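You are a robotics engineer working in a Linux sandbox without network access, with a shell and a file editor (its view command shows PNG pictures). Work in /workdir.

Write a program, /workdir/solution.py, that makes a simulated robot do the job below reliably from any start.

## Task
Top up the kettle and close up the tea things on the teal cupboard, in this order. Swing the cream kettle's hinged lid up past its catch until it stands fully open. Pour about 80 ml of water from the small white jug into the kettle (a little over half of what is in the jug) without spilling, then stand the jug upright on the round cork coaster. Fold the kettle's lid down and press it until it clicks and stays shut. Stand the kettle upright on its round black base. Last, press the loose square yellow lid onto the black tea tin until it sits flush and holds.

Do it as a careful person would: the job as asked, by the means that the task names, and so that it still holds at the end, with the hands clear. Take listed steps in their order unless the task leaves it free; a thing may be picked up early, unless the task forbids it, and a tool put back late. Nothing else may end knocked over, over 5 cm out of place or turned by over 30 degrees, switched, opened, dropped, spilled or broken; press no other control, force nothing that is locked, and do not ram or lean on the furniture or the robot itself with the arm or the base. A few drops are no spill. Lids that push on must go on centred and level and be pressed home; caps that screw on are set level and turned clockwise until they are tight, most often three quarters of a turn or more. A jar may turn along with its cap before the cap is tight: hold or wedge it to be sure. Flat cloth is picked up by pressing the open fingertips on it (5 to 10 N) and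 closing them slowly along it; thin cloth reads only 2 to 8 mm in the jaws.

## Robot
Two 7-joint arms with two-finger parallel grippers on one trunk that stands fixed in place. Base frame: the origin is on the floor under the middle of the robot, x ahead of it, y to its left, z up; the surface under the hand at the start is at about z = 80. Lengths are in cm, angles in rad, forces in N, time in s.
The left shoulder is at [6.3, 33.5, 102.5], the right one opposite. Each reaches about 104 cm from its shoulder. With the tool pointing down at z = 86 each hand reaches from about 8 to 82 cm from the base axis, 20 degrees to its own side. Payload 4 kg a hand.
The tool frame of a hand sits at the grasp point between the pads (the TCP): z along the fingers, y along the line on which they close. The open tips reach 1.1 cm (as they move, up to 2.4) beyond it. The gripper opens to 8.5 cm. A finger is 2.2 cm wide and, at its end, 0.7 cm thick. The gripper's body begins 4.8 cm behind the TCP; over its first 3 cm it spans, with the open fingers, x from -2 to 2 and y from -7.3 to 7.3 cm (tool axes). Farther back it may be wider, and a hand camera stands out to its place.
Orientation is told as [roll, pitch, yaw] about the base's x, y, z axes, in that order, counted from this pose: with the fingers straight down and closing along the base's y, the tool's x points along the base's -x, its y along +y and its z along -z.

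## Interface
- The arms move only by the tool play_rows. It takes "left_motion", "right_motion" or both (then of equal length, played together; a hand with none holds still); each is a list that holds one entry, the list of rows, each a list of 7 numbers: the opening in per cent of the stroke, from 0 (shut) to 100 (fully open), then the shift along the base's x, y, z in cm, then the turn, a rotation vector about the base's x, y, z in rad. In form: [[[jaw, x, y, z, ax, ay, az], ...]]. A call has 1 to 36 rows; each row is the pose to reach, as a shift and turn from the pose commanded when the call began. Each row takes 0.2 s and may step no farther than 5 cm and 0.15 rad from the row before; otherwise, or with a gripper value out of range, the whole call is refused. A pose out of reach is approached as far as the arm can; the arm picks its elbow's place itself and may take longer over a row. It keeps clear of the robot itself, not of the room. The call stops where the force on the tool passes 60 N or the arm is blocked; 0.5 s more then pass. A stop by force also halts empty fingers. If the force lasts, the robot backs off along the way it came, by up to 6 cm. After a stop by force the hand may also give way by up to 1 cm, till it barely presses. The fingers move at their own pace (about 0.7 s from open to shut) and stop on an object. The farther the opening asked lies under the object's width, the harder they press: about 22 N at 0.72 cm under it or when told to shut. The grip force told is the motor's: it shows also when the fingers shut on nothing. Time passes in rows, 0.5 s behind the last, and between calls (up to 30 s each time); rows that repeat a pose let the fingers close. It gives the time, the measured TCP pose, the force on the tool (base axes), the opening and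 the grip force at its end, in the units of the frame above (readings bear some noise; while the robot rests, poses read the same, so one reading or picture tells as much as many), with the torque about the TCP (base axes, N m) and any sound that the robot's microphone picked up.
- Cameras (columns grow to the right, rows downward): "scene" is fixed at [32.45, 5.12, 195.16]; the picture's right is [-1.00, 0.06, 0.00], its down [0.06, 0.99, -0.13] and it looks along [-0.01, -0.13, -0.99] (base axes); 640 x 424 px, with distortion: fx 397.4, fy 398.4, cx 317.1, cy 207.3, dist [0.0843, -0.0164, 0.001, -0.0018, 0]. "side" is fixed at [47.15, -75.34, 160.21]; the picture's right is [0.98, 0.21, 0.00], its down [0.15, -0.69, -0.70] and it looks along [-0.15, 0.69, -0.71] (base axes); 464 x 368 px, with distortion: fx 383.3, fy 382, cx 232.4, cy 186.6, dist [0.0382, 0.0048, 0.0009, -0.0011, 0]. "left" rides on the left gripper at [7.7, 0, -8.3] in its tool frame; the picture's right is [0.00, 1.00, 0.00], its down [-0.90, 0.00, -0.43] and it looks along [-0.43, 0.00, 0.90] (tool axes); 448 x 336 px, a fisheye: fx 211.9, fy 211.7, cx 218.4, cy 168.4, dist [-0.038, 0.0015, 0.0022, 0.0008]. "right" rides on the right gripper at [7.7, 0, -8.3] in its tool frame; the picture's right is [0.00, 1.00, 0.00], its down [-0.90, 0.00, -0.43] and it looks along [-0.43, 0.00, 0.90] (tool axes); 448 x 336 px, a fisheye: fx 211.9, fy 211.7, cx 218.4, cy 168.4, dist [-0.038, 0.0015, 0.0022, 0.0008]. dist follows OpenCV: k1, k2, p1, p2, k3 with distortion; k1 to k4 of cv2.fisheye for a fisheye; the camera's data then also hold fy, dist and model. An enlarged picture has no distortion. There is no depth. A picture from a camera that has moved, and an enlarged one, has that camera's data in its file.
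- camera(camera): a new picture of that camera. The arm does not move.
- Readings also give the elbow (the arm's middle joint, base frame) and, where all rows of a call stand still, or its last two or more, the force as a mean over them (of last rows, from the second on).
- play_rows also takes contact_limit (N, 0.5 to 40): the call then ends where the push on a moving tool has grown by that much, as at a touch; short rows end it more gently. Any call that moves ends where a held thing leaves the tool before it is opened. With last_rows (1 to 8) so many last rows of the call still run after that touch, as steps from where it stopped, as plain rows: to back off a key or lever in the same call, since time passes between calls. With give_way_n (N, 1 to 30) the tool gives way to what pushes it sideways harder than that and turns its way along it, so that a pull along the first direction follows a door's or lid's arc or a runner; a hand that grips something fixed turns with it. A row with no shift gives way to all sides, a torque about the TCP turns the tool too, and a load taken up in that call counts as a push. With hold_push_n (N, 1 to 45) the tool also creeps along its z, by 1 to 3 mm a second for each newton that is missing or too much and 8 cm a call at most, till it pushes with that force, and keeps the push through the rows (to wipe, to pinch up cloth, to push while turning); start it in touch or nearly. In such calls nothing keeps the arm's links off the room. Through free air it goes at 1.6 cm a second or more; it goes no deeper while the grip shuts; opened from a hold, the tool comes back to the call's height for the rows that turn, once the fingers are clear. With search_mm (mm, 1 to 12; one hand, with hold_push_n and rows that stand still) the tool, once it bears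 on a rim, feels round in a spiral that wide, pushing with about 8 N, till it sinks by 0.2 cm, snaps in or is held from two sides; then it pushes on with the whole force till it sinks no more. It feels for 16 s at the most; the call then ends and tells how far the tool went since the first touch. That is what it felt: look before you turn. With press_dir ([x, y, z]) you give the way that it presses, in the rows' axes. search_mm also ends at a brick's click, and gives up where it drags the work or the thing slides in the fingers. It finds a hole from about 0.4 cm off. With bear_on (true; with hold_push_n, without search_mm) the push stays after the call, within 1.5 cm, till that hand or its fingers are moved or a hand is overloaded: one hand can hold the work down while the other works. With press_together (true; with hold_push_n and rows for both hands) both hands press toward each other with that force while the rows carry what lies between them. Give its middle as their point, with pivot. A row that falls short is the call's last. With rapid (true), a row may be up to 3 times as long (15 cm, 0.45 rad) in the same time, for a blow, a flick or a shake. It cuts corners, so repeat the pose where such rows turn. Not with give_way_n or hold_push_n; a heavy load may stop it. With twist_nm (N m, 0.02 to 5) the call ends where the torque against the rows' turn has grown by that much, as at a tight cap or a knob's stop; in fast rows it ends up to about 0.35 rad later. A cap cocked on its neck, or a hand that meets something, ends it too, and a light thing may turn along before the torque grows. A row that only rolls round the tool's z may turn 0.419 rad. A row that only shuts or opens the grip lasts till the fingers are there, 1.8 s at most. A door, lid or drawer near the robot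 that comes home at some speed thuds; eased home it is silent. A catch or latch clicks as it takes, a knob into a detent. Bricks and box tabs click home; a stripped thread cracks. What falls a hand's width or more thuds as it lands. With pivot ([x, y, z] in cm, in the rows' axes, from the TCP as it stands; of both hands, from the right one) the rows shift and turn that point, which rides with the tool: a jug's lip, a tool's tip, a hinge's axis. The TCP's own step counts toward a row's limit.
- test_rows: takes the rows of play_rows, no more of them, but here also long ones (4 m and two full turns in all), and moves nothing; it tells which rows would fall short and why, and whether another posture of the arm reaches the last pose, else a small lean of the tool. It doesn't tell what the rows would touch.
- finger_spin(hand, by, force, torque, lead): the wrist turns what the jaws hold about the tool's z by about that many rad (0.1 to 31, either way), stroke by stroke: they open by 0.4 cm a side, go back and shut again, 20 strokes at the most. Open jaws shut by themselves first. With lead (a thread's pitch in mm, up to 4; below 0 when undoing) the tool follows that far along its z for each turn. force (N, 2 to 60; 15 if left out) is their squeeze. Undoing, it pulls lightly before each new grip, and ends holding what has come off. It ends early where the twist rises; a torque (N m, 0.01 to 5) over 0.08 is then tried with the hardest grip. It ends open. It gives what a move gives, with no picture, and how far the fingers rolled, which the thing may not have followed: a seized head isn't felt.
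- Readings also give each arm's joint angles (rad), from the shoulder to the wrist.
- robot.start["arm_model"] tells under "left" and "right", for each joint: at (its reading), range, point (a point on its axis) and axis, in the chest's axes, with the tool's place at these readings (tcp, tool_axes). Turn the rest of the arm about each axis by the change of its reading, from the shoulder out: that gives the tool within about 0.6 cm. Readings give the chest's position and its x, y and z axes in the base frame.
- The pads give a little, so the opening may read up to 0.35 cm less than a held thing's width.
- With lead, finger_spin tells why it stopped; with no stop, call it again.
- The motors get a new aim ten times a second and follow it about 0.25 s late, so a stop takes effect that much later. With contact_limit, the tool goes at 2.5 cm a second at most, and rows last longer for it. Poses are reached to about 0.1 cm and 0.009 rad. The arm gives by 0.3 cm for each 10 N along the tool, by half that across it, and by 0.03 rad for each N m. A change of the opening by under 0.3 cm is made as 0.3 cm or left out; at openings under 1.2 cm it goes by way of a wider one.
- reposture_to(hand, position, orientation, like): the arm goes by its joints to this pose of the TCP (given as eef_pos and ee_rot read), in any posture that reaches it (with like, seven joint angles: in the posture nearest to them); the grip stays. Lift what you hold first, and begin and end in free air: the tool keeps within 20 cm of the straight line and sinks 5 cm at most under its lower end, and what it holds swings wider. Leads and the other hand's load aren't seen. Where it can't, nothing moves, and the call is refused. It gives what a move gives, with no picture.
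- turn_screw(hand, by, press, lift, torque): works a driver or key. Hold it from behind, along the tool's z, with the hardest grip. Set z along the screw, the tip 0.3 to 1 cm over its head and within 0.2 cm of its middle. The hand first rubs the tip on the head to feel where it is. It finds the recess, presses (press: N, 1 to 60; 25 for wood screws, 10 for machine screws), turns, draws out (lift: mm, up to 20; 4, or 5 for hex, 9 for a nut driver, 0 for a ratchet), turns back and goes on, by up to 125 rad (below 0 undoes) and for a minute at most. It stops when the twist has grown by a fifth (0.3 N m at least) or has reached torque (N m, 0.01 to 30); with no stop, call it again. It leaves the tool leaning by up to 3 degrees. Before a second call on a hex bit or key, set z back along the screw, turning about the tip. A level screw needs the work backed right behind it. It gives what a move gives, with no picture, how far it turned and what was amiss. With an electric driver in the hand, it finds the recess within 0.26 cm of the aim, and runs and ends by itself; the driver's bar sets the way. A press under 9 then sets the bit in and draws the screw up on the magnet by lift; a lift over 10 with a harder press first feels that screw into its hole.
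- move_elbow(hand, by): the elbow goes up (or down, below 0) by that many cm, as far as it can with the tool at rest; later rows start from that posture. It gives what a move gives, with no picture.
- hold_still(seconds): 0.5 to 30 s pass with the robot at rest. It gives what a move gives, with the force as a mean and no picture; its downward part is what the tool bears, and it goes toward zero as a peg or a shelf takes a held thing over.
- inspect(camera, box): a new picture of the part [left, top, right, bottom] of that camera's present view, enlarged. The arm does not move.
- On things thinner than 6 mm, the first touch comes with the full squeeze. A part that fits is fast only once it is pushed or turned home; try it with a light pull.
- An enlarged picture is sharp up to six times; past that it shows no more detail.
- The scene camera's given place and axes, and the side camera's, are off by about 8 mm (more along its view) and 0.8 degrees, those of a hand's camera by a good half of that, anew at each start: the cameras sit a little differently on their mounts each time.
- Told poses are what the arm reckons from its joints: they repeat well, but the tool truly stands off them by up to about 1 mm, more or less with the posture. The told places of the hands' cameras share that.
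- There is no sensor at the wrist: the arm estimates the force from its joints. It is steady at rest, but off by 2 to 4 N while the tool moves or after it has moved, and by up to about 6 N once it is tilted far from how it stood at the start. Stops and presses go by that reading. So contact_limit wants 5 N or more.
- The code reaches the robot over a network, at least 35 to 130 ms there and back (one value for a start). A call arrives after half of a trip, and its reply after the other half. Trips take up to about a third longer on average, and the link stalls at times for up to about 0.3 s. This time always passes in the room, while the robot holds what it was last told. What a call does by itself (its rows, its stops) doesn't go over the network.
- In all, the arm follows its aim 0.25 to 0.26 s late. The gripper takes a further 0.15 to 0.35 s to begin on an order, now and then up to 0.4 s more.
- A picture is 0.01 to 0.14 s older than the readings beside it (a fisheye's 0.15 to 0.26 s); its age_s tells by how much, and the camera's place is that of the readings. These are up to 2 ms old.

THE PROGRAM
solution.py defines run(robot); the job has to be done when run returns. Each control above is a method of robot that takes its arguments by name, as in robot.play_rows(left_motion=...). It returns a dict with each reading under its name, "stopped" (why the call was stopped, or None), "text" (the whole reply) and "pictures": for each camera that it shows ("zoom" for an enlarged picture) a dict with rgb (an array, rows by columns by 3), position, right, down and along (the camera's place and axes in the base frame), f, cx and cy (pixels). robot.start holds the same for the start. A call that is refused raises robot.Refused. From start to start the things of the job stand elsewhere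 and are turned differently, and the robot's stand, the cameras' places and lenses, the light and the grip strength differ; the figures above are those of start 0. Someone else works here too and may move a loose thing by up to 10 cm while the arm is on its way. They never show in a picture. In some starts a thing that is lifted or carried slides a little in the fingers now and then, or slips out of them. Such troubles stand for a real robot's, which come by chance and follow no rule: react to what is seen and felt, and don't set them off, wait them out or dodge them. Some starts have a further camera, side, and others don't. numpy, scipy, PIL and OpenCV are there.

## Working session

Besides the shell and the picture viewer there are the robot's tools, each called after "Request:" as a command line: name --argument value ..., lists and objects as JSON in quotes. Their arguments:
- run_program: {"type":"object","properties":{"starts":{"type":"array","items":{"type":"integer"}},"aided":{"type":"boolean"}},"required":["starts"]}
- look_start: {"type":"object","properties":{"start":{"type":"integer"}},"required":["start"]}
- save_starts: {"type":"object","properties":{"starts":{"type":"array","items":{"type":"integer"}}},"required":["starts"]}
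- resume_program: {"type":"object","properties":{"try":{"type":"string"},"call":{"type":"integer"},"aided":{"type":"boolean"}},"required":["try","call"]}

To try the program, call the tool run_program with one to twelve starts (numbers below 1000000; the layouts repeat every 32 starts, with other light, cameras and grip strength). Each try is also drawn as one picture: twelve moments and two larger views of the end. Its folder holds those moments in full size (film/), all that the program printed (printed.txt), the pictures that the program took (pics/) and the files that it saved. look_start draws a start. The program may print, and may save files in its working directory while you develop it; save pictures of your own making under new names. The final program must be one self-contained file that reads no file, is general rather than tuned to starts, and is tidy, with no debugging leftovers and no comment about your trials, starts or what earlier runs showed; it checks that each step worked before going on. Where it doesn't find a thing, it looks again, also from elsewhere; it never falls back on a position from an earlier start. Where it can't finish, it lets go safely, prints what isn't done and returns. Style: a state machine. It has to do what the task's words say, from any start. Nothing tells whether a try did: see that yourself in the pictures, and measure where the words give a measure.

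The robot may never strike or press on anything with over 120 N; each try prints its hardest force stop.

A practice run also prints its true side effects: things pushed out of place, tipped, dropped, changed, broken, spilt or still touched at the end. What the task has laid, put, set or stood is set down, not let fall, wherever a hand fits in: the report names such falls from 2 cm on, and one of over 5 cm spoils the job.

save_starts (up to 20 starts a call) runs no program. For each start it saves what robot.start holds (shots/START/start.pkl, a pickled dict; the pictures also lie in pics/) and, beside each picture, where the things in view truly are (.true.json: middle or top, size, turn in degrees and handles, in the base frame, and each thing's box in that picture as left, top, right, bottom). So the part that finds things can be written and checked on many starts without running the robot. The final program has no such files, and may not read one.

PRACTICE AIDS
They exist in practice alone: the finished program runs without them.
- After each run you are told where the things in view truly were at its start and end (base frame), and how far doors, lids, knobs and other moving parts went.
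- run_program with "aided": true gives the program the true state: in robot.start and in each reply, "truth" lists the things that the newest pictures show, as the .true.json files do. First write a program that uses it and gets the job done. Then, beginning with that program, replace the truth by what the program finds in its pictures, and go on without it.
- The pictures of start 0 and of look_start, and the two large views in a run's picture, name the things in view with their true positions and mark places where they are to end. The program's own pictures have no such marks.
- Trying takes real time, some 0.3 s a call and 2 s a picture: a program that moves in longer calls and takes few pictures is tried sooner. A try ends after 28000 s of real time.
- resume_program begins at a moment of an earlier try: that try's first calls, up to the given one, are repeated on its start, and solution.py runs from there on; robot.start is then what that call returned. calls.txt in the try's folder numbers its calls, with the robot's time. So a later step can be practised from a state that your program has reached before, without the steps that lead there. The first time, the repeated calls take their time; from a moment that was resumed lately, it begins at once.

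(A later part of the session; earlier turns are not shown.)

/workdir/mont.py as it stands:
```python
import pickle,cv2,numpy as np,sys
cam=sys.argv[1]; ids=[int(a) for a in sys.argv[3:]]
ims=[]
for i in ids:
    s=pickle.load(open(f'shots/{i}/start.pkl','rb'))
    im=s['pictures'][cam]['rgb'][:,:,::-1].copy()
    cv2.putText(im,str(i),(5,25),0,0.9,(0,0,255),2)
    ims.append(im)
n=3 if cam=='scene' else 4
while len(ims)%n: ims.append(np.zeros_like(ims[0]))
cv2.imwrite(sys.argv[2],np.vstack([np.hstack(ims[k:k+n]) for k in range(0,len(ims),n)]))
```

View /workdir/v/m1.png

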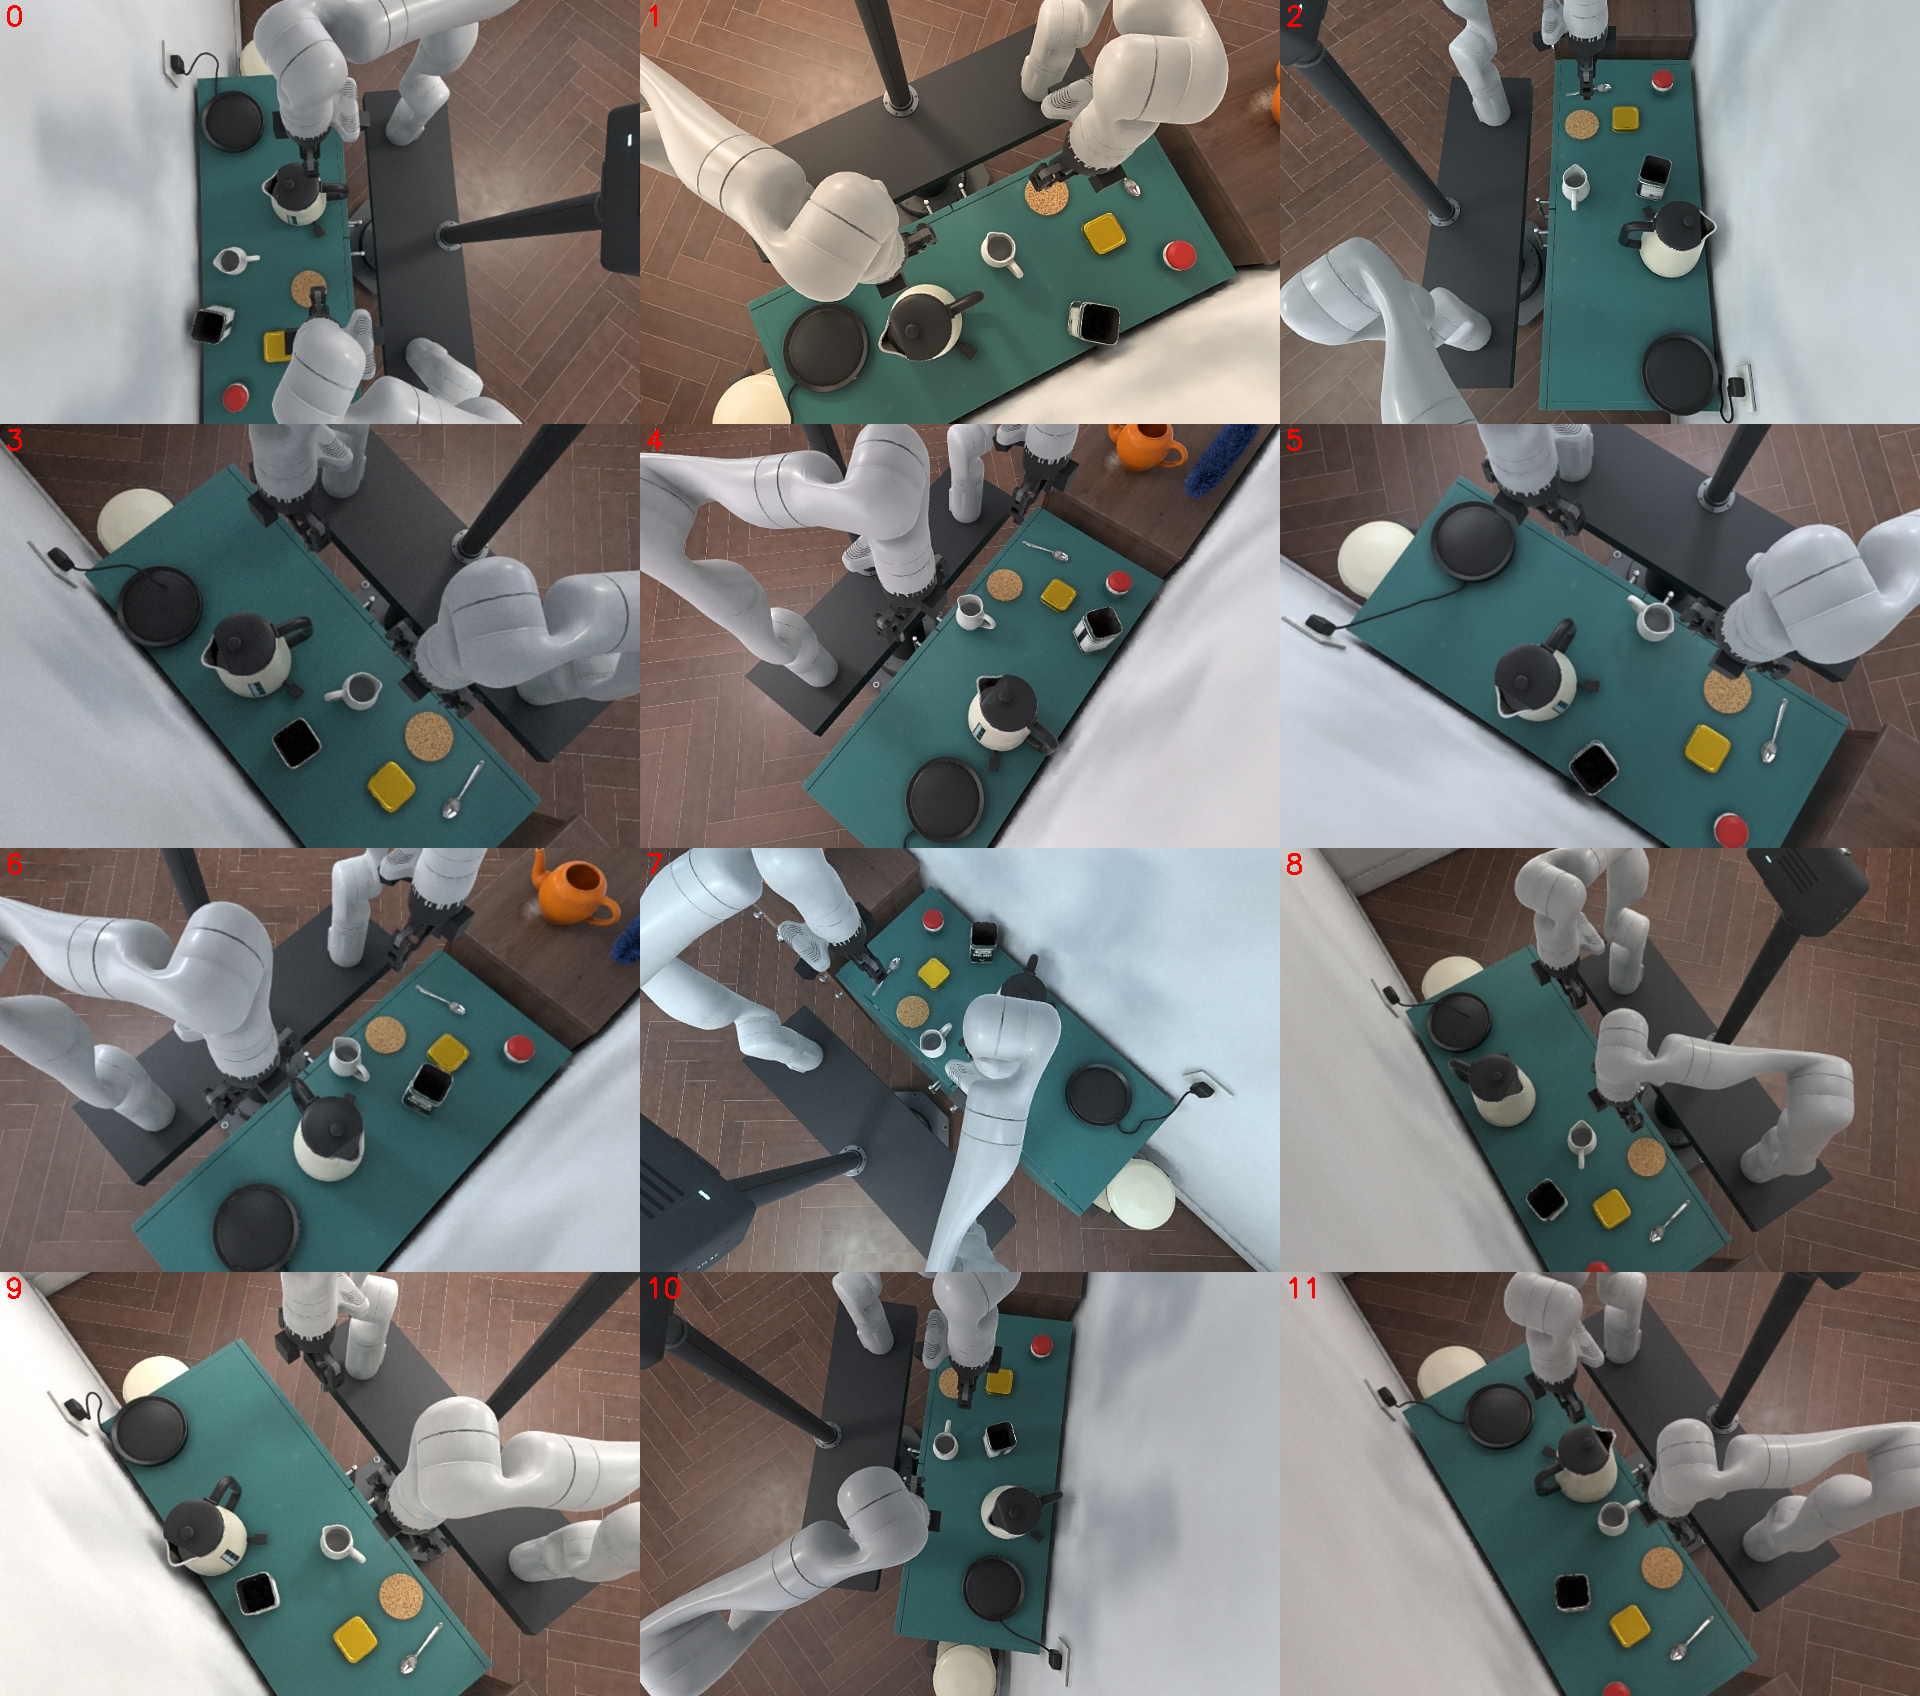

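```bash
cd /workdir; cat > tab.py <<'E'
import json,pickle,glob,sys
import numpy as np
def truth(i):
    T={}
    for c in ['scene','side','left','right']:
        try:
            for t in json.load(open(f'shots/{i}/pics/000_{c}.true.json'))['things']: T[t['name']]=t
        except Exception as e: pass
    return T
if __name__=='__main__':
  names=set()
  for i in range(32):
    T=truth(i); names|=set(T)
    s=pickle.load(open(f'shots/{i}/start.pkl','rb'))
    def f(n,k='centre'):
        if n not in T: return '   --   --   --'
        t=T[n]; return '%5.1f %5.1f %4.0f'%(t[k][0],t[k][1],t.get('yaw',0))
    print('%2d'%i,'K',f('kettle'),'| J',f('milk jug'),'| C',f('coaster'),'| B',f('electric kettle base','top'),'| T',f('tea tin'),'| L',f('lid'),'| hands',np.round(s['left_eef_pos'][:2]),np.round(s['right_eef_pos'][:2]),np.round(s['left_ee_rot'],1),np.round(s['right_ee_rot'],1), T['kettle']['size'],T['milk jug']['size'],T['kettle']['foot_top_z'][0])
  print(names)
E
python3 tab.py;  python3 mont.py scene v/m1.png 12 13 14 15 16 17 18 19 20 21 22 23
```

```text
 0 K  35.0 -12.8  177 | J  55.1   3.4 -177 | C  36.9  12.5   20 | B  56.1 -36.7  -62 | T  62.0  19.3   75 | L  46.0  27.0    0 | hands [34. 16.] [ 34. -17.] [0. 0. 0.] [ 0.  0. -0.] [21.9, 15.6, 19.6] [11.5, 7.5, 10.0] 80.0
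 1 K  45.5 -14.0   90 | J  40.7   4.1   12 | C  32.2  20.0   61 | B  40.8 -38.5  -67 | T  60.9  14.4 -126 | L  46.0  27.0    0 | hands [34. 15.] [ 34. -15.] [0. 0. 0.] [ 0. -0.  0.] [21.9, 15.6, 19.6] [11.5, 7.5, 10.0] 80.0
 2 K  53.7 -12.4  178 | J  32.0   1.9  -91 | C  33.2  25.4  -39 | B  57.4 -42.9   -2 | T  52.8   5.6 -106 | L  46.0  27.0    0 | hands [36. 12.] [ 30. -59.] [0. 0. 0.] [0. 0. 0.] [21.9, 15.6, 19.6] [11.5, 7.5, 10.0] 80.0
 3 K  47.6 -10.2  163 | J  39.9   7.8  -29 | C  33.2  24.9 -170 | B  58.4 -33.6  179 | T  54.8   8.2  -97 | L  46.0  27.0    0 | hands [35. 14.] [ 34. -16.] [0. 0. 0.] [0. 0. 0.] [21.9, 15.6, 19.6] [11.5, 7.5, 10.0] 80.0
 4 K  55.6 -15.3   -2 | J  32.6   1.5    3 | C  32.2  15.9  -90 | B  53.0 -37.7 -100 | T  59.4  16.9  144 | L  46.0  22.0    0 | hands [35. 14.] [ 33. -18.] [ 0.  0. -0.] [0. 0. 0.] [21.9, 15.6, 19.6] [11.5, 7.5, 10.0] 80.0
 5 K  50.6  -9.6  180 | J  29.9   2.3 -100 | C  33.2  24.5  106 | B  35.8 -39.0   22 | T  61.3   9.1  -19 | L  46.0  27.0    0 | hands [35. 14.] [ 33. -18.] [0. 0. 0.] [-0.  0.  0.] [21.9, 15.6, 19.6] [11.5, 7.5, 10.0] 80.0
 6 K  38.7  -9.1  172 | J  32.4   6.7   -3 | C  32.1  19.9   39 | B  43.5 -32.5   -4 | T  48.8  14.3   16 | L    --   --   -- | hands [34. 16.] [ 33. -17.] [0. 0. 0.] [ 0.  0. -0.] [21.9, 15.6, 19.6] [11.5, 7.5, 10.0] 80.0
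 7 K  61.1  -3.3   27 | J  36.6   5.8    0 | C  38.1  18.2 -100 | B  58.0 -37.9 -105 | T  66.8  16.7  -47 | L    --   --   -- | hands [33. 19.] [ 35. -13.] [ 0. -0. -0.] [0. 0. 0.] [21.9, 15.6, 19.6] [11.5, 7.5, 10.0] 80.0
 8 K  56.4 -19.9  -56 | J  44.5   5.3   58 | C  31.2  15.9  175 | B  54.9 -44.0  168 | T  58.5  12.3   99 | L  46.0  22.0    0 | hands [37.  8.] [ 33. -18.] [ 0. -0. -0.] [0. 0. 0.] [21.9, 15.6, 19.6] [11.5, 7.5, 10.0] 80.0
 9 K  61.8 -16.1 -154 | J  41.4   4.5  107 | C  36.9  20.9 -166 | B  62.1 -46.7  -33 | T  62.5   1.8  -19 | L    --   --   -- | hands [37.  9.] [ 31. -21.] [0. 0. 0.] [-0.  0.  0.] [21.9, 15.6, 19.6] [11.5, 7.5, 10.0] 80.0
10 K  55.8 -15.8   28 | J  32.4   1.0   89 | C  32.5  20.2   59 | B  51.3 -39.3 -135 | T  47.6   2.9 -158 | L  46.0  22.0    0 | hands [37.  7.] [ 30. -22.] [0. 0. 0.] [0. 0. 0.] [21.9, 15.6, 19.6] [11.5, 7.5, 10.0] 80.0
11 K  37.8  -5.4   -2 | J  34.2   9.1 -180 | C  31.8  24.8  -33 | B  45.6 -30.7  -23 | T  53.3  18.9  152 | L  46.0  32.0    0 | hands [33. 19.] [ 36. -10.] [0. 0. 0.] [0. 0. 0.] [21.9, 15.6, 19.6] [11.5, 7.5, 10.0] 80.0
12 K  64.1  -5.0    0 | J  54.0  11.1   76 | C  48.3  28.2  -62 | B  68.4 -27.7   43 | T  75.4  11.3 -107 | L    --   --   -- | hands [34. 17.] [ 36. -11.] [0. 0. 0.] [0. 0. 0.] [21.9, 15.6, 19.6] [11.5, 7.5, 10.0] 80.0
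13 K  57.5  -7.1  108 | J  33.6   5.5   26 | C  30.7  22.8    6 | B  51.9 -34.6  -81 | T  60.8  23.9  -81 | L    --   --   -- | hands [33. 19.] [ 35. -14.] [ 0.  0. -0.] [0. 0. 0.] [21.9, 15.6, 19.6] [11.5, 7.5, 10.0] 80.0
14 K  42.5 -14.5 -179 | J  31.5   3.7  143 | C  48.7   4.0    5 | B  45.1 -43.1   91 | T  62.9  19.0   75 | L  46.0  27.0    0 | hands [34. 15.] [ 34. -16.] [0. 0. 0.] [0. 0. 0.] [21.9, 15.6, 19.6] [11.5, 7.5, 10.0] 80.0
15 K  38.0 -10.5  -21 | J  45.5  10.2 -165 | C  32.4  25.6  173 | B  38.6 -37.6   16 | T  57.9  -0.3 -100 | L  46.0  27.0    0 | hands [36. 11.] [ 33. -17.] [0. 0. 0.] [0. 0. 0.] [21.9, 15.6, 19.6] [11.5, 7.5, 10.0] 80.0
16 K  39.5 -11.0  -96 | J  44.7   8.9   43 | C  31.5  24.9   87 | B  52.5 -35.1 -177 | T  60.0   0.9   -3 | L  46.0  27.0    0 | hands [36. 11.] [ 34. -17.] [0. 0. 0.] [0. 0. 0.] [21.9, 15.6, 19.6] [11.5, 7.5, 10.0] 80.0
17 K  54.8  -3.7   -3 | J  35.8  12.0    0 | C  33.0  23.6  -65 | B  56.0 -33.7   75 | T  56.8  11.6 -169 | L  46.0  32.0    0 | hands [33. 19.] [ 35. -15.] [ 0. -0.  0.] [0. 0. 0.] [21.9, 15.6, 19.6] [11.5, 7.5, 10.0] 80.0
18 K  59.0 -11.0   96 | J  40.1  -3.9 -169 | C  38.5  23.1  150 | B  59.9 -39.0  142 | T  52.8  37.4    3 | L  51.0  27.0    0 | hands [34. 16.] [ 36. -11.] [0. 0. 0.] [0. 0. 0.] [21.9, 15.6, 19.6] [11.5, 7.5, 10.0] 80.0
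19 K  53.2 -11.8  159 | J  32.9   1.4 -102 | C  31.3  24.8  -96 | B  40.2 -36.6  -58 | T  56.4  17.7  100 | L  46.0  27.0    0 | hands [34. 17.] [ 35. -14.] [ 0.  0. -0.] [0. 0. 0.] [21.9, 15.6, 19.6] [11.5, 7.5, 10.0] 80.0
20 K  52.5   1.7   95 | J  33.5   1.2  -45 | C  35.0  18.9   46 | B  52.4 -30.6   62 | T  61.5  25.5  -10 | L    --   --   -- | hands [31. 22.] [37. -8.] [0. 0. 0.] [-0.  0.  0.] [21.9, 15.6, 19.6] [11.5, 7.5, 10.0] 80.0
21 K  56.4  -5.8   28 | J  35.8 -12.7  102 | C  33.6  20.0  159 | B  54.7 -42.3   94 | T  60.0  27.9   77 | L  46.0  27.0    0 | hands [34. 16.] [ 36. -12.] [0. 0. 0.] [0. 0. 0.] [21.9, 15.6, 19.6] [11.5, 7.5, 10.0] 80.0
22 K  57.5   0.0  117 | J  32.9  -6.8   99 | C  31.4  23.1 -177 | B  52.0 -29.6   56 | T  59.9  20.6   97 | L  46.0  32.0    0 | hands [32. 20.] [ 36. -12.] [-0. -0.  0.] [ 0.  0. -0.] [21.9, 15.6, 19.6] [11.5, 7.5, 10.0] 80.0
23 K  49.1 -15.0    0 | J  40.1   0.8  -11 | C  34.6  18.4  -79 | B  37.7 -38.7   -2 | T  54.7   8.6  174 | L  46.0  22.0    0 | hands [35. 14.] [ 32. -20.] [0. 0. 0.] [0. 0. 0.] [21.9, 15.6, 19.6] [11.5, 7.5, 10.0] 80.0
24 K  52.0  -5.4   27 | J  42.3  14.2  100 | C  33.1  30.5  -57 | B  51.7 -35.2 -106 | T  62.3  26.4 -109 | L  46.0  32.0    0 | hands [31. 21.] [37. -8.] [0. 0. 0.] [0. 0. 0.] [21.9, 15.6, 19.6] [11.5, 7.5, 10.0] 80.0
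25 K  57.1  -8.5    2 | J  33.2  10.4  173 | C  31.5  25.4  -30 | B  52.0 -34.6   63 | T  62.4  18.4 -108 | L  46.0  27.0    0 | hands [35. 13.] [ 34. -16.] [0. 0. 0.] [0. 0. 0.] [21.9, 15.6, 19.6] [11.5, 7.5, 10.0] 80.0
26 K  49.1 -10.0    0 | J  43.3   7.2 -150 | C  33.9  24.0   82 | B  42.7 -29.8  -89 | T  57.9   8.2  -86 | L  46.0  27.0    0 | hands [36. 12.] [ 35. -15.] [0. 0. 0.] [0. 0. 0.] [21.9, 15.6, 19.6] [11.5, 7.5, 10.0] 80.0
27 K  42.4  -3.5 -175 | J  38.3  13.5  149 | C  31.6  28.5  -90 | B  51.9 -29.6  -90 | T  57.9  17.6  101 | L  46.0  32.0    0 | hands [32. 19.] [ 35. -14.] [ 0. -0.  0.] [0. 0. 0.] [21.9, 15.6, 19.6] [11.5, 7.5, 10.0] 80.0
28 K  54.4 -23.4   13 | J  36.9  -5.2   16 | C  33.2  20.2   35 | B  46.2 -45.8   10 | T  52.0   9.9  -25 | L  46.0  22.0    0 | hands [37.  7.] [ 35. -30.] [ 0.  0. -0.] [-0.  0.  0.] [21.9, 15.6, 19.6] [11.5, 7.5, 10.0] 80.0
29 K  59.3  -6.5  160 | J  56.5  16.8  145 | C  40.0  19.2 -126 | B  56.9 -36.2  -99 | T  64.8  32.2   84 | L    --   --   -- | hands [34. 16.] [ 34. -54.] [0. 0. 0.] [0. 0. 0.] [21.9, 15.6, 19.6] [11.5, 7.5, 10.0] 80.0
30 K  37.8 -10.3   -4 | J  46.4   6.0  -88 | C  33.4  22.8 -107 | B  42.0 -36.5  -20 | T  56.7  28.3   83 | L  46.0  27.0    0 | hands [33. 17.] [ 36. -11.] [0. 0. 0.] [0. 0. 0.] [21.9, 15.6, 19.6] [11.5, 7.5, 10.0] 80.0
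31 K  57.4  -7.7   -7 | J  31.2  -0.5   86 | C  31.9  25.2 -162 | B  55.9 -38.2   76 | T  48.5  16.8   26 | L  46.0  27.0    0 | hands [34. 15.] [ 36. -11.] [0. 0. 0.] [-0.  0. -0.] [21.9, 15.6, 19.6] [11.5, 7.5, 10.0] 80.0
{'teaspoon', 'coaster', 'electric kettle base', 'kettle cord', 'tea tin', 'kettle switch', 'kettle lid', 'milk jug', 'kettle', 'lid', 'kettle plug', 'kettle base'}
```

View /workdir/v/m1.png

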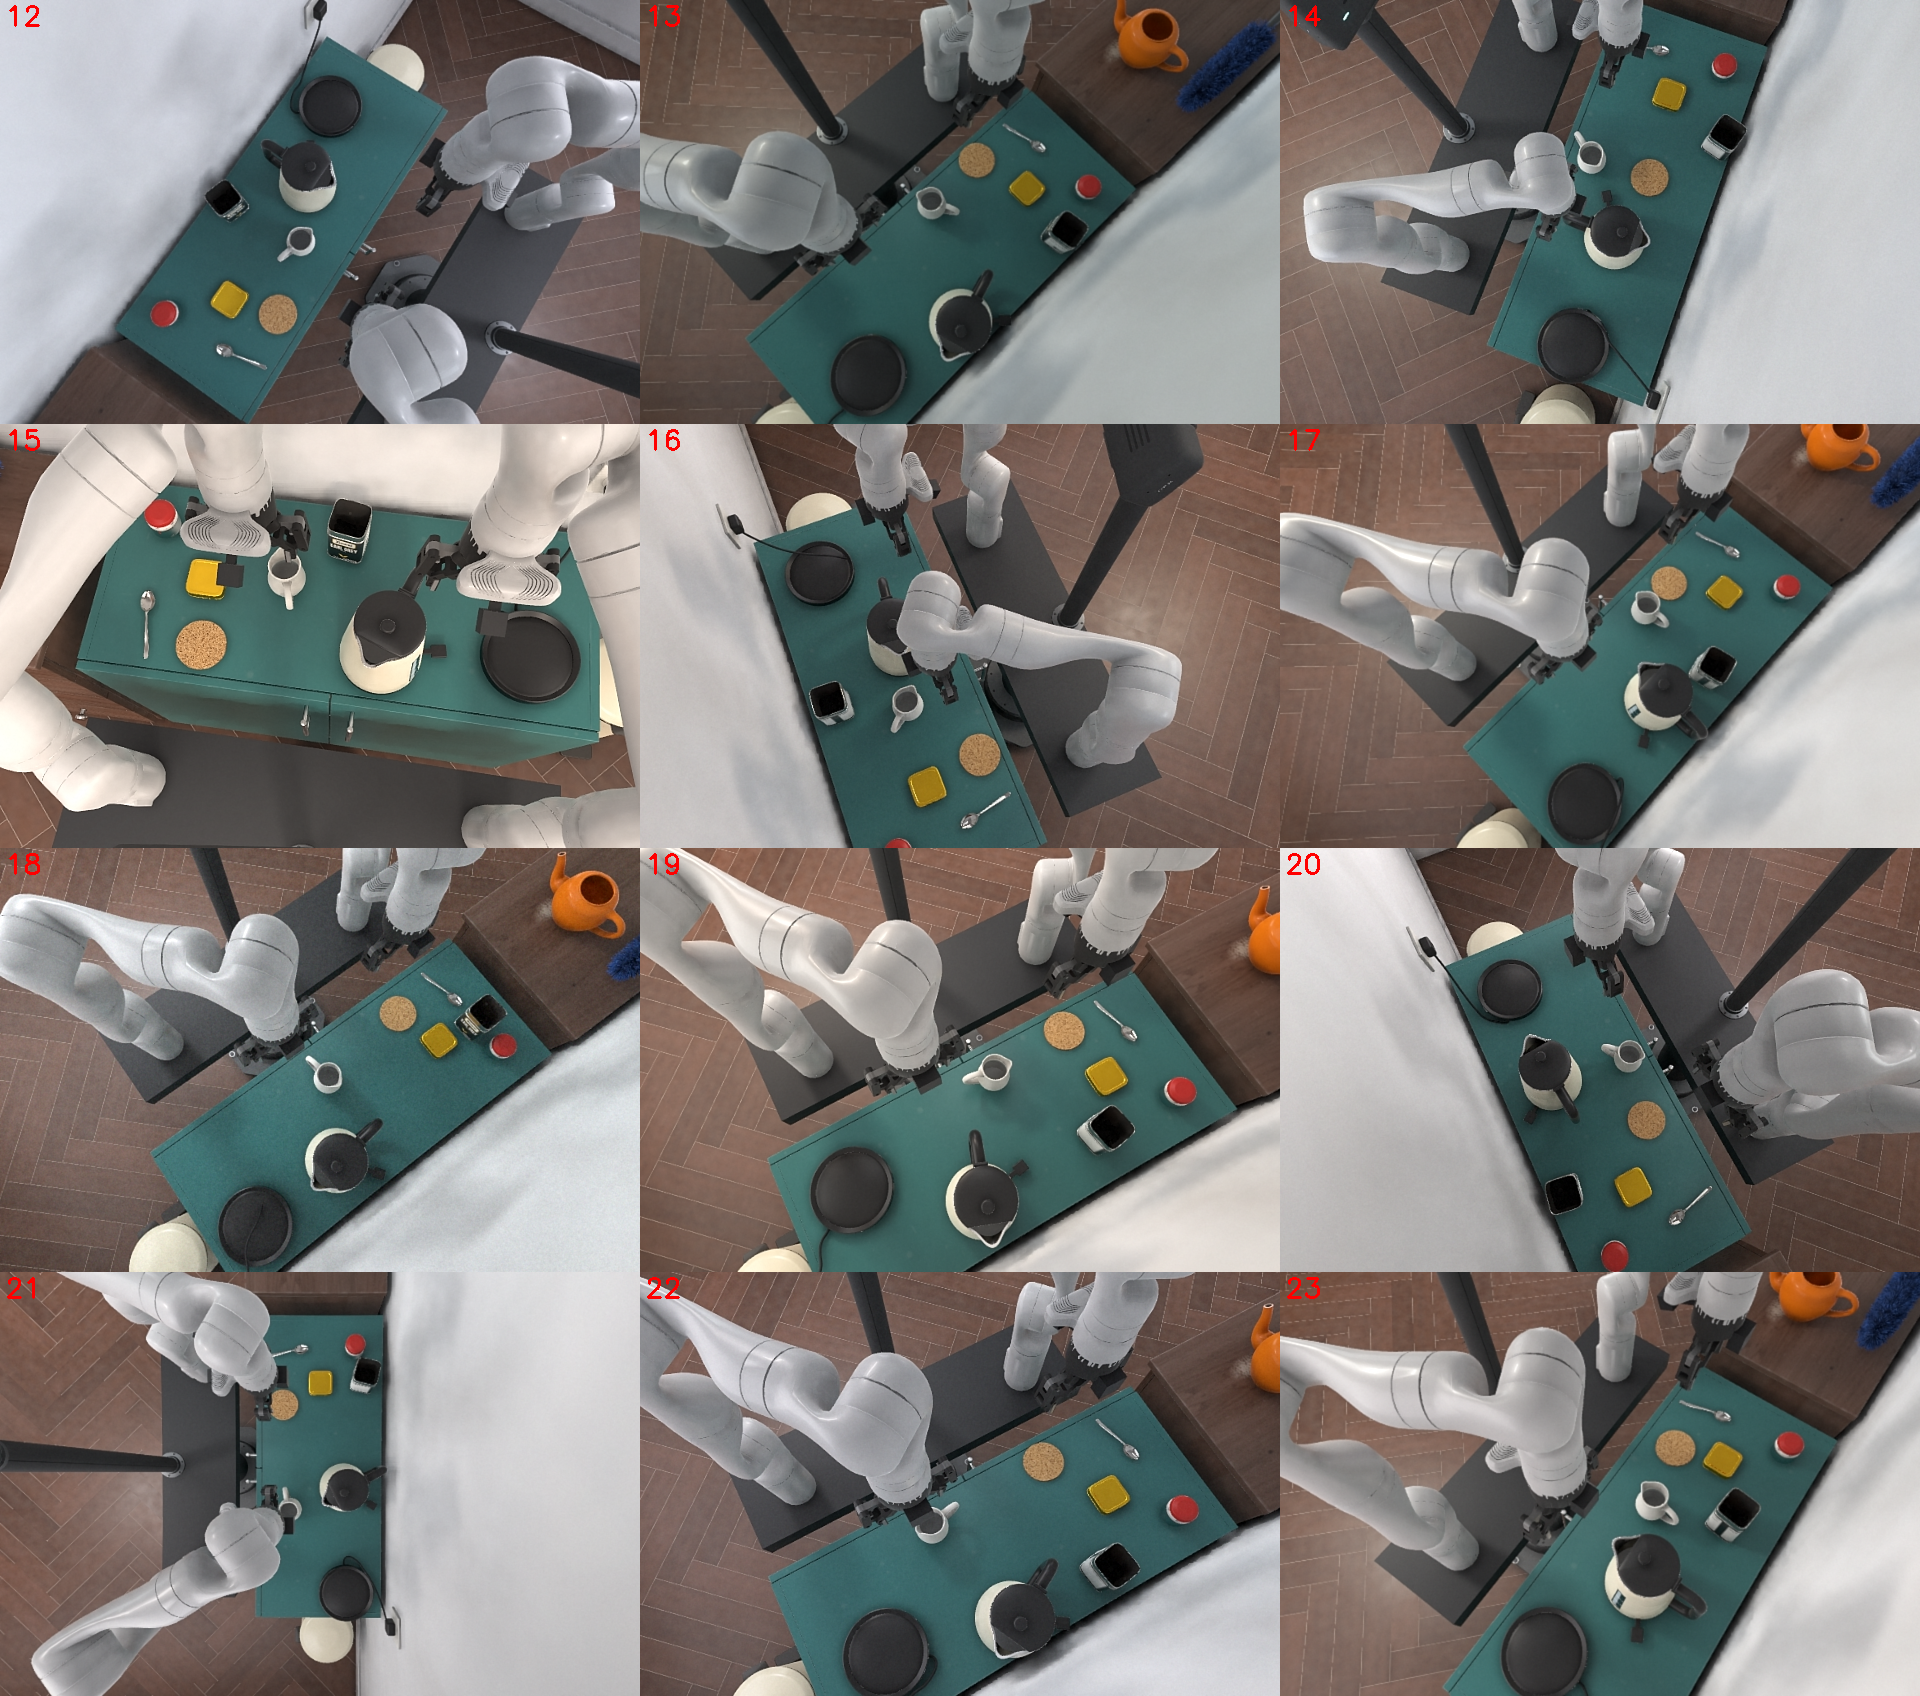

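```bash
cd /workdir; cat > solution.py <<'E'
import numpy as np, time, os, sys, pickle
from scipy.spatial.transform import Rotation as Rot
def show(r):
    for k,v in r.items():
        if k=='pictures':
            for c,p in v.items(): print('  pic',c,{a:(b if a!='rgb' else b.shape) for a,b in p.items()})
        elif k!='truth': print(' ',k,repr(v))
        else: print('  truth',[t['name'] for t in v])
def run(robot):
    print(os.getcwd(), os.listdir('.'), os.path.exists('/workdir/tab.py'), sys.version, os.cpu_count())
    print([m for m in dir(robot) if not m.startswith('_')])
    print(robot.start.get('truth'))
    t=time.time()
    r=robot.play_rows(left_motion=[[[100,1*k,0,-1*k,0,0,0] for k in range(1,11)]])
    print('play',time.time()-t); show(r)
    t=time.time(); r=robot.camera(camera='left'); print('cam',time.time()-t); show(r)
    t=time.time(); r=robot.inspect(camera='left',box=[120,140,220,240]); print('insp',time.time()-t); show(r)
    t=time.time(); r=robot.inspect(camera='side',box=[180,140,300,270]); print('insp',time.time()-t); show(r)
    t=time.time(); r=robot.inspect(camera='side',box=[290,120,380,220]); print('insp',time.time()-t); show(r)
    t=time.time(); r=robot.inspect(camera='right',box=[180,60,300,200]); print('insp',time.time()-t)
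    t=time.time(); r=robot.inspect(camera='right',box=[0,0,448,336]); print('insp',time.time()-t); show(r)
    t=time.time(); r=robot.test_rows(left_motion=[[[100,10,0,-10,0,0,0],[100,100,0,-10,0,0,0]]]); print('test',time.time()-t); show(r)
    t=time.time(); r=robot.hold_still(seconds=1); print('hold',time.time()-t); show(r)
E
```

```text
(no output)
```

Request:
run_program --starts '[0]' --aided true

```text
start 0: the program ran to its end; ended at 5 s after 9 calls; force stops 0; side effects: none; picture: runs/003_start0/film.png
truly, at the start (base frame, cm): kettle lid middle [37.8, -13.0, 99.9], turned to -0.0 degrees (shut 0.0, open 82.0); milk jug middle [55.1, 3.4, 85.0], turned -177.0 degrees; kettle middle [35.0, -12.8, 89.8], turned 177.0 degrees; coaster middle [36.9, 12.5, 80.3], turned 20.0 degrees; electric kettle base top [56.1, -36.7, 81.7], turned -62.0 degrees; tea tin middle [62.0, 19.3, 85.6], turned 75.0 degrees; lid middle [46.0, 27.0, 80.9], turned 0.0 degrees; kettle switch middle [33.1, -3.0, 82.2], turned to -0.0 degrees (shut 0.0, open 14.0)
truly, at the end (base frame, cm): kettle lid middle [37.8, -13.0, 99.9], turned to -0.0 degrees (shut 0.0, open 82.0); milk jug middle [55.1, 3.4, 85.0], turned -177.0 degrees; kettle middle [35.0, -12.8, 89.8], turned 177.0 degrees; coaster middle [36.9, 12.5, 80.3], turned 20.0 degrees; electric kettle base top [56.1, -36.7, 81.7], turned -62.0 degrees; tea tin middle [62.0, 19.3, 85.6], turned 75.0 degrees; lid middle [46.0, 27.0, 80.9], turned 0.0 degrees; kettle switch middle [33.1, -3.0, 82.2], turned to -0.0 degrees (shut 0.0, open 14.0); dial middle [57.0, 38.0, 84.8], turned to 0.0 degrees (shut 0.0, open 355.0); teaspoon middle [35.0, 37.0, 80.7], turned 10.0 degrees; kitchen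 timer middle [57.0, 38.0, 81.7], turned -90.0 degrees
truly, parts that move: kettle lid turns from 0 (shut) to 82 (open) degrees: -0 at the start, -0 to -0 on the way, -0 at the end; kettle switch turns from 0 (shut) to 14 (open) degrees: -0 at the start, -0 to -0 on the way, -0 at the end; dial turns from 0 (shut) to 355 (open) degrees: 0 at the start, 0 to 0 on the way, 0 at the end
 1.0e+00, -2.0e-04]), 'down': array([ 0.9042, -0.0028,  0.4272]), 'along': array([ 0.4272, -0.0015, -0.9042]), 'f': 104.5, 'cx': 223.8, 'cy': 223.8, 'age_s': 0.213, 'rgb': (448, 448, 3)}
test 0.8234996795654297
  stopped None
  text 'left hand would fall short: row 2 (row 2: joint 4 at its end (1 is at the shoulder); short by 72.3 cm and 0.0 rad; no clear posture reaches the last pose from here)'
  left hand would fall short 'row 2 (row 2: joint 4 at its end (1 is at the shoulder); short by 72.3 cm and 0.0 rad; no clear posture reaches the last pose from here)'
  truth ['kettle lid', 'milk jug', 'kettle', 'coaster', 'electric kettle base', 'tea tin', 'lid', 'kettle switch', 'dial', 'teaspoon', 'kitchen timer']
hold 2.080132246017456
  stopped None
  text 'time_s: 4.5\nleft_eef_pos: [43.85, 16.45, 110.61]\nleft_ee_rot: [0.0, 0.0, 0.0]\nleft_wrist_force: [0.1, 1.7, 1.4]\nleft_mean force: [0.17, 1.74, 1.41]\nleft_moment: [-0.35, -0.04, 0.13]\nleft_finger_gap: 8.51\nleft_gripper_force: 0.2\nleft_joint angles: [0.44, 0.237, 0.042, 1.391, -0.009, 1.513, 2.742]\nleft_elbow: [15.21, 29.29, 143.4]\nright_eef_pos: [33.71, -16.64, 123.39]\nright_ee_rot: [0.002, 0.002, -0.002]\nright_wrist_force: [-1.1, 1.7, -0.7]\nright_mean force: [-1.08, 1.64, -0.65]\nright_moment: [-0.22, -0.18, 0.0]\nright_finger_gap: 8.51\nright_gripper_force: 0.0\nright_joint angles: [0.51, 0.056, -0.019, 1.197, -0.002, 1.89,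 2.611]\nright_elbow: [8.3, -32.3, 144.49]\nchest position: [-0.0, 0.01, 102.47]\nchest axes: [[1.0, 0.0, 0.0], [0.0, 1.0, 0.0], [0.0, 0.0, 1.0]]'
  time_s 4.5
  left_eef_pos [43.85, 16.45, 110.61]
  left_ee_rot [0.0, 0.0, 0.0]
  left_wrist_force [0.1, 1.7, 1.4]
  left_mean force [0.17, 1.74, 1.41]
  left_moment [-0.35, -0.04, 0.13]
  left_finger_gap 8.51
  left_gripper_force 0.2
  left_joint angles [0.44, 0.237, 0.042, 1.391, -0.009, 1.513, 2.742]
  left_elbow [15.21, 29.29, 143.4]
  right_eef_pos [33.71, -16.64, 123.39]
  right_ee_rot [0.002, 0.002, -0.002]
  right_wrist_force [-1.1, 1.7, -0.7]
  right_mean force [-1.08, 1.64, -0.65]
  right_moment [-0.22, -0.18, 0.0]
  right_finger_gap 8.51
  right_gripper_force 0.0
  right_joint angles [0.51, 0.056, -0.019, 1.197, -0.002, 1.89, 2.611]
  right_elbow [8.3, -32.3, 144.49]
  chest position [-0.0, 0.01, 102.47]
  chest axes [[1.0, 0.0, 0.0], [0.0, 1.0, 0.0], [0.0, 0.0, 1.0]]
  truth ['kettle lid', 'milk jug', 'kettle', 'coaster', 'electric kettle base', 'tea tin', 'lid', 'kettle switch', 'dial', 'teaspoon', 'kitchen timer']
```

```bash
cd /workdir; ls -R runs/003_start0; cat runs/003_start0/calls.txt; cut -c1-420 runs/003_start0/printed.txt | grep -v "^  \(left\|right\|chest\|time\)" | head -60
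```

```text
runs/003_start0:
calls.txt
film
film.png
pics
printed.txt
solution.py

runs/003_start0/film:
00_0s.png
01_0s.png
02_0s.png
03_0s.png
04_0s.png
05_0s.png
06_5s.png
07_5s.png
08_5s.png
09_5s.png
10_5s.png
11_5s.png

runs/003_start0/pics:
000_left.json
000_left.png
000_right.json
000_right.png
000_scene.json
000_scene.png
000_side.json
000_side.png
002_left.json
002_left.png
003_zoom.json
003_zoom.png
004_zoom.json
004_zoom.png
005_zoom.json
005_zoom.png
006_zoom.json
006_zoom.png
007_zoom.json
007_zoom.png
1 2.6 s play_rows
2 2.6 s camera
3 2.7 s inspect
4 2.7 s inspect
5 2.8 s inspect
6 2.9 s inspect
7 2.9 s inspect
8 3.0 s test_rows
9 4.5 s hold_still
/workdir/runs/003_start0 ['.link', 'solution.py', 'printed.txt', 'pics'] True 3.13.15 (main, Aug  5 2026, 12:25:43) [GCC 15.3.0] 2
['Refused', 'start']
[{'name': 'kettle lid', 'centre': [37.8, -13.0, 99.9], 'handles': [[39.4, -13.1, 102.2]], 'moves': 'turns', 'axis': [-0.06, -1.0, 0.0], 'pivot': [32.0, -12.6, 99.9], 'now': -0.0, 'shut_open': [0.0, 82.0]}, {'name': 'milk jug', 'centre': [55.1, 3.4, 85.0], 'size': [11.5, 7.5, 10.0], 'yaw': -177.0, 'tilt': 0, 'foot_top_z': [80.0, 90.0], 'handles': [[49.8, 3.1, 86.4]]}, {'name': 'kettle', 'centre': [35.0, -12.8, 89.8], 
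play 3.6916682720184326
  stopped None
  text "time_s: 2.6\nleft_eef_pos: [43.85, 16.48, 110.58]\nleft_ee_rot: [0.0, 0.002, 0.0]\nleft_wrist_force: [0.2, 1.7, 1.4]\nleft_moment: [-0.34, -0.03, 0.13]\nleft_finger_gap: 8.51\nleft_gripper_force: 0.0\nleft_joint angles: [0.438, 0.237, 0.042, 1.391, -0.01, 1.513, 2.744]\nleft_elbow: [15.21, 29.29, 143.4]\nright_eef_pos: [33.71, -16.64, 123.39]\nright_ee_rot: [0.002, 0.002, -0.002]\nright_wrist_force: [-1.1, 1.
  truth ['kettle lid', 'milk jug', 'kettle', 'coaster', 'electric kettle base', 'tea tin', 'lid', 'kettle switch', 'dial', 'teaspoon', 'kitchen timer']
cam 1.5720634460449219
  stopped None
  text 'taken'
  taken ''
  truth ['kettle lid', 'milk jug', 'kettle', 'coaster', 'electric kettle base', 'tea tin', 'lid', 'kettle switch', 'dial', 'teaspoon', 'kitchen timer']
  pic left {'position': array([ 36.13,  16.42, 119.02]), 'right': array([ 8.0e-04,  1.0e+00, -1.9e-03]), 'down': array([9.035e-01, 1.000e-04, 4.287e-01]), 'along': array([ 0.4287, -0.0021, -0.9035]), 'f': 211.9, 'cx': 218.4, 'cy': 168.4, 'fy': 211.7, 'dist': array([-0.038 ,  0.0015,  0.0022,  0.0008]), 'model': 'fisheye', 'age_s': 0.216, 'rgb': (336, 448, 3)}
insp 1.3125653266906738
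  stopped None
  text '3.92 times; it has an f, cx and cy of its own'
  3.92 times; it has an f, cx and cy of its own ''
  truth ['kettle lid', 'milk jug', 'kettle', 'coaster', 'electric kettle base', 'tea tin', 'lid', 'kettle switch', 'dial', 'teaspoon', 'kitchen timer']
  pic zoom {'position': array([ 36.13,  16.42, 119.02]), 'right': array([ 9.0e-04,  1.0e+00, -1.9e-03]), 'down': array([9.033e-01, 1.000e-04, 4.290e-01]), 'along': array([ 0.429 , -0.0021, -0.9033]), 'f': 830.7, 'cx': 441.5, 'cy': 124.2, 'age_s': 0.2, 'rgb': (448, 448, 3)}
insp 1.0879724025726318
  stopped None
  text '2.87 times; it has an f, cx and cy of its own'
  2.87 times; it has an f, cx and cy of its own ''
  truth ['kettle lid', 'milk jug', 'kettle', 'coaster', 'electric kettle base', 'tea tin', 'lid', 'kettle switch', 'dial', 'teaspoon', 'kitchen timer']
  pic zoom {'position': array([ 47.15, -75.34, 160.21]), 'right': array([0.9767, 0.2146, 0.    ]), 'down': array([ 0.1525, -0.6943, -0.7034]), 'along': array([-0.1509,  0.687 , -0.7108]), 'f': 1100.2, 'cx': 210.2, 'cy': 134.0, 'age_s': 0.028, 'rgb': (374, 464, 3)}
insp 1.002634048461914
  stopped None
  text '3.73 times; it has an f, cx and cy of its own'
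  3.73 times; it has an f, cx and cy of its own ''
  truth ['kettle lid', 'milk jug', 'kettle', 'coaster', 'electric kettle base', 'tea tin', 'lid', 'kettle switch', 'dial', 'teaspoon', 'kitchen timer']
  pic zoom {'position': array([ 47.15, -75.34, 160.21]), 'right': array([0.9767, 0.2146, 0.    ]), 'down': array([ 0.1525, -0.6943, -0.7034]), 'along': array([-0.1509,  0.687 , -0.7108]), 'f': 1429.8, 'cx': -149.4, 'cy': 248.8, 'age_s': 0.021, 'rgb': (374, 464, 3)}
insp 1.4087135791778564
insp 1.2635588645935059
  stopped None
  text '0.49 times; it has an f, cx and cy of its own'
  0.49 times; it has an f, cx and cy of its own ''
  truth ['kettle lid', 'milk jug', 'kettle', 'coaster', 'electric kettle base', 'tea tin', 'lid', 'kettle switch', 'dial', 'teaspoon', 'kitchen timer']
  pic zoom {'position': array([ 25.99, -16.62, 131.73]), 'right': array([ 3.1e-03,  1.0e+00, -2.0e-04]), 'down': array([ 0.9042, -0.0028,  0.4272]), 'along': array([ 0.4272, -0.0015, -0.9042]), 'f': 104.5, 'cx': 223.8, 'cy': 223.8, 'age_s': 0.213, 'rgb': (448, 448, 3)}
test 0.8234996795654297
  stopped None
  text 'left hand would fall short: row 2 (row 2: joint 4 at its end (1 is at the shoulder); short by 72.3 cm and 0.0 rad; no clear posture reaches the last pose from here)'
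  truth ['kettle lid', 'milk jug', 'kettle', 'coaster', 'electric kettle base', 'tea tin', 'lid', 'kettle switch', 'dial', 'teaspoon', 'kitchen timer']
hold 2.080132246017456
  stopped None
  text 'time_s: 4.5\nleft_eef_pos: [43.85, 16.45, 110.61]\nleft_ee_rot: [0.0, 0.0, 0.0]\nleft_wrist_force: [0.1, 1.7, 1.4]\nleft_mean force: [0.17, 1.74, 1.41]\nleft_moment: [-0.35, -0.04, 0.13]\nleft_finger_gap: 8.51\nleft_gripper_force: 0.2\nleft_joint angles: [0.44, 0.237, 0.042, 1.391, -0.009, 1.513, 2.742]\nleft_elbow: [15.21, 29.29, 143.4]\nright_eef_pos: [33.71, -16.64, 123.39]\nright_ee_rot: [0.002, 0.002, -0
  truth ['kettle lid', 'milk jug', 'kettle', 'coaster', 'electric kettle base', 'tea tin', 'lid', 'kettle switch', 'dial', 'teaspoon', 'kitchen timer']
```

```bash
cd /workdir; cat > grid.py <<'E'
import sys,cv2,numpy as np
# grid.py out ncols scale files...
out=sys.argv[1]; n=int(sys.argv[2]); sc=float(sys.argv[3]); ims=[]
for f in sys.argv[4:]:
    im=cv2.imread(f)
    if sc!=1: im=cv2.resize(im,None,fx=sc,fy=sc,interpolation=cv2.INTER_CUBIC if sc>1 else cv2.INTER_AREA)
    cv2.putText(im,f.split('/')[-1][:-4],(3,14),0,0.45,(0,0,255),1); ims.append(im)
H=max(i.shape[0] for i in ims); W=max(i.shape[1] for i in ims)
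ims=[cv2.copyMakeBorder(i,0,H-i.shape[0],0,W-i.shape[1],0) for i in ims]
while len(ims)%n: ims.append(np.zeros_like(ims[0]))
cv2.imwrite(out,np.vstack([np.hstack(ims[k:k+n]) for k in range(0,len(ims),n)]))
E
python3 grid.py v/a.png 3 1.3 runs/003_start0/pics/00[2-7]*.png
```

```text
(no output)
```

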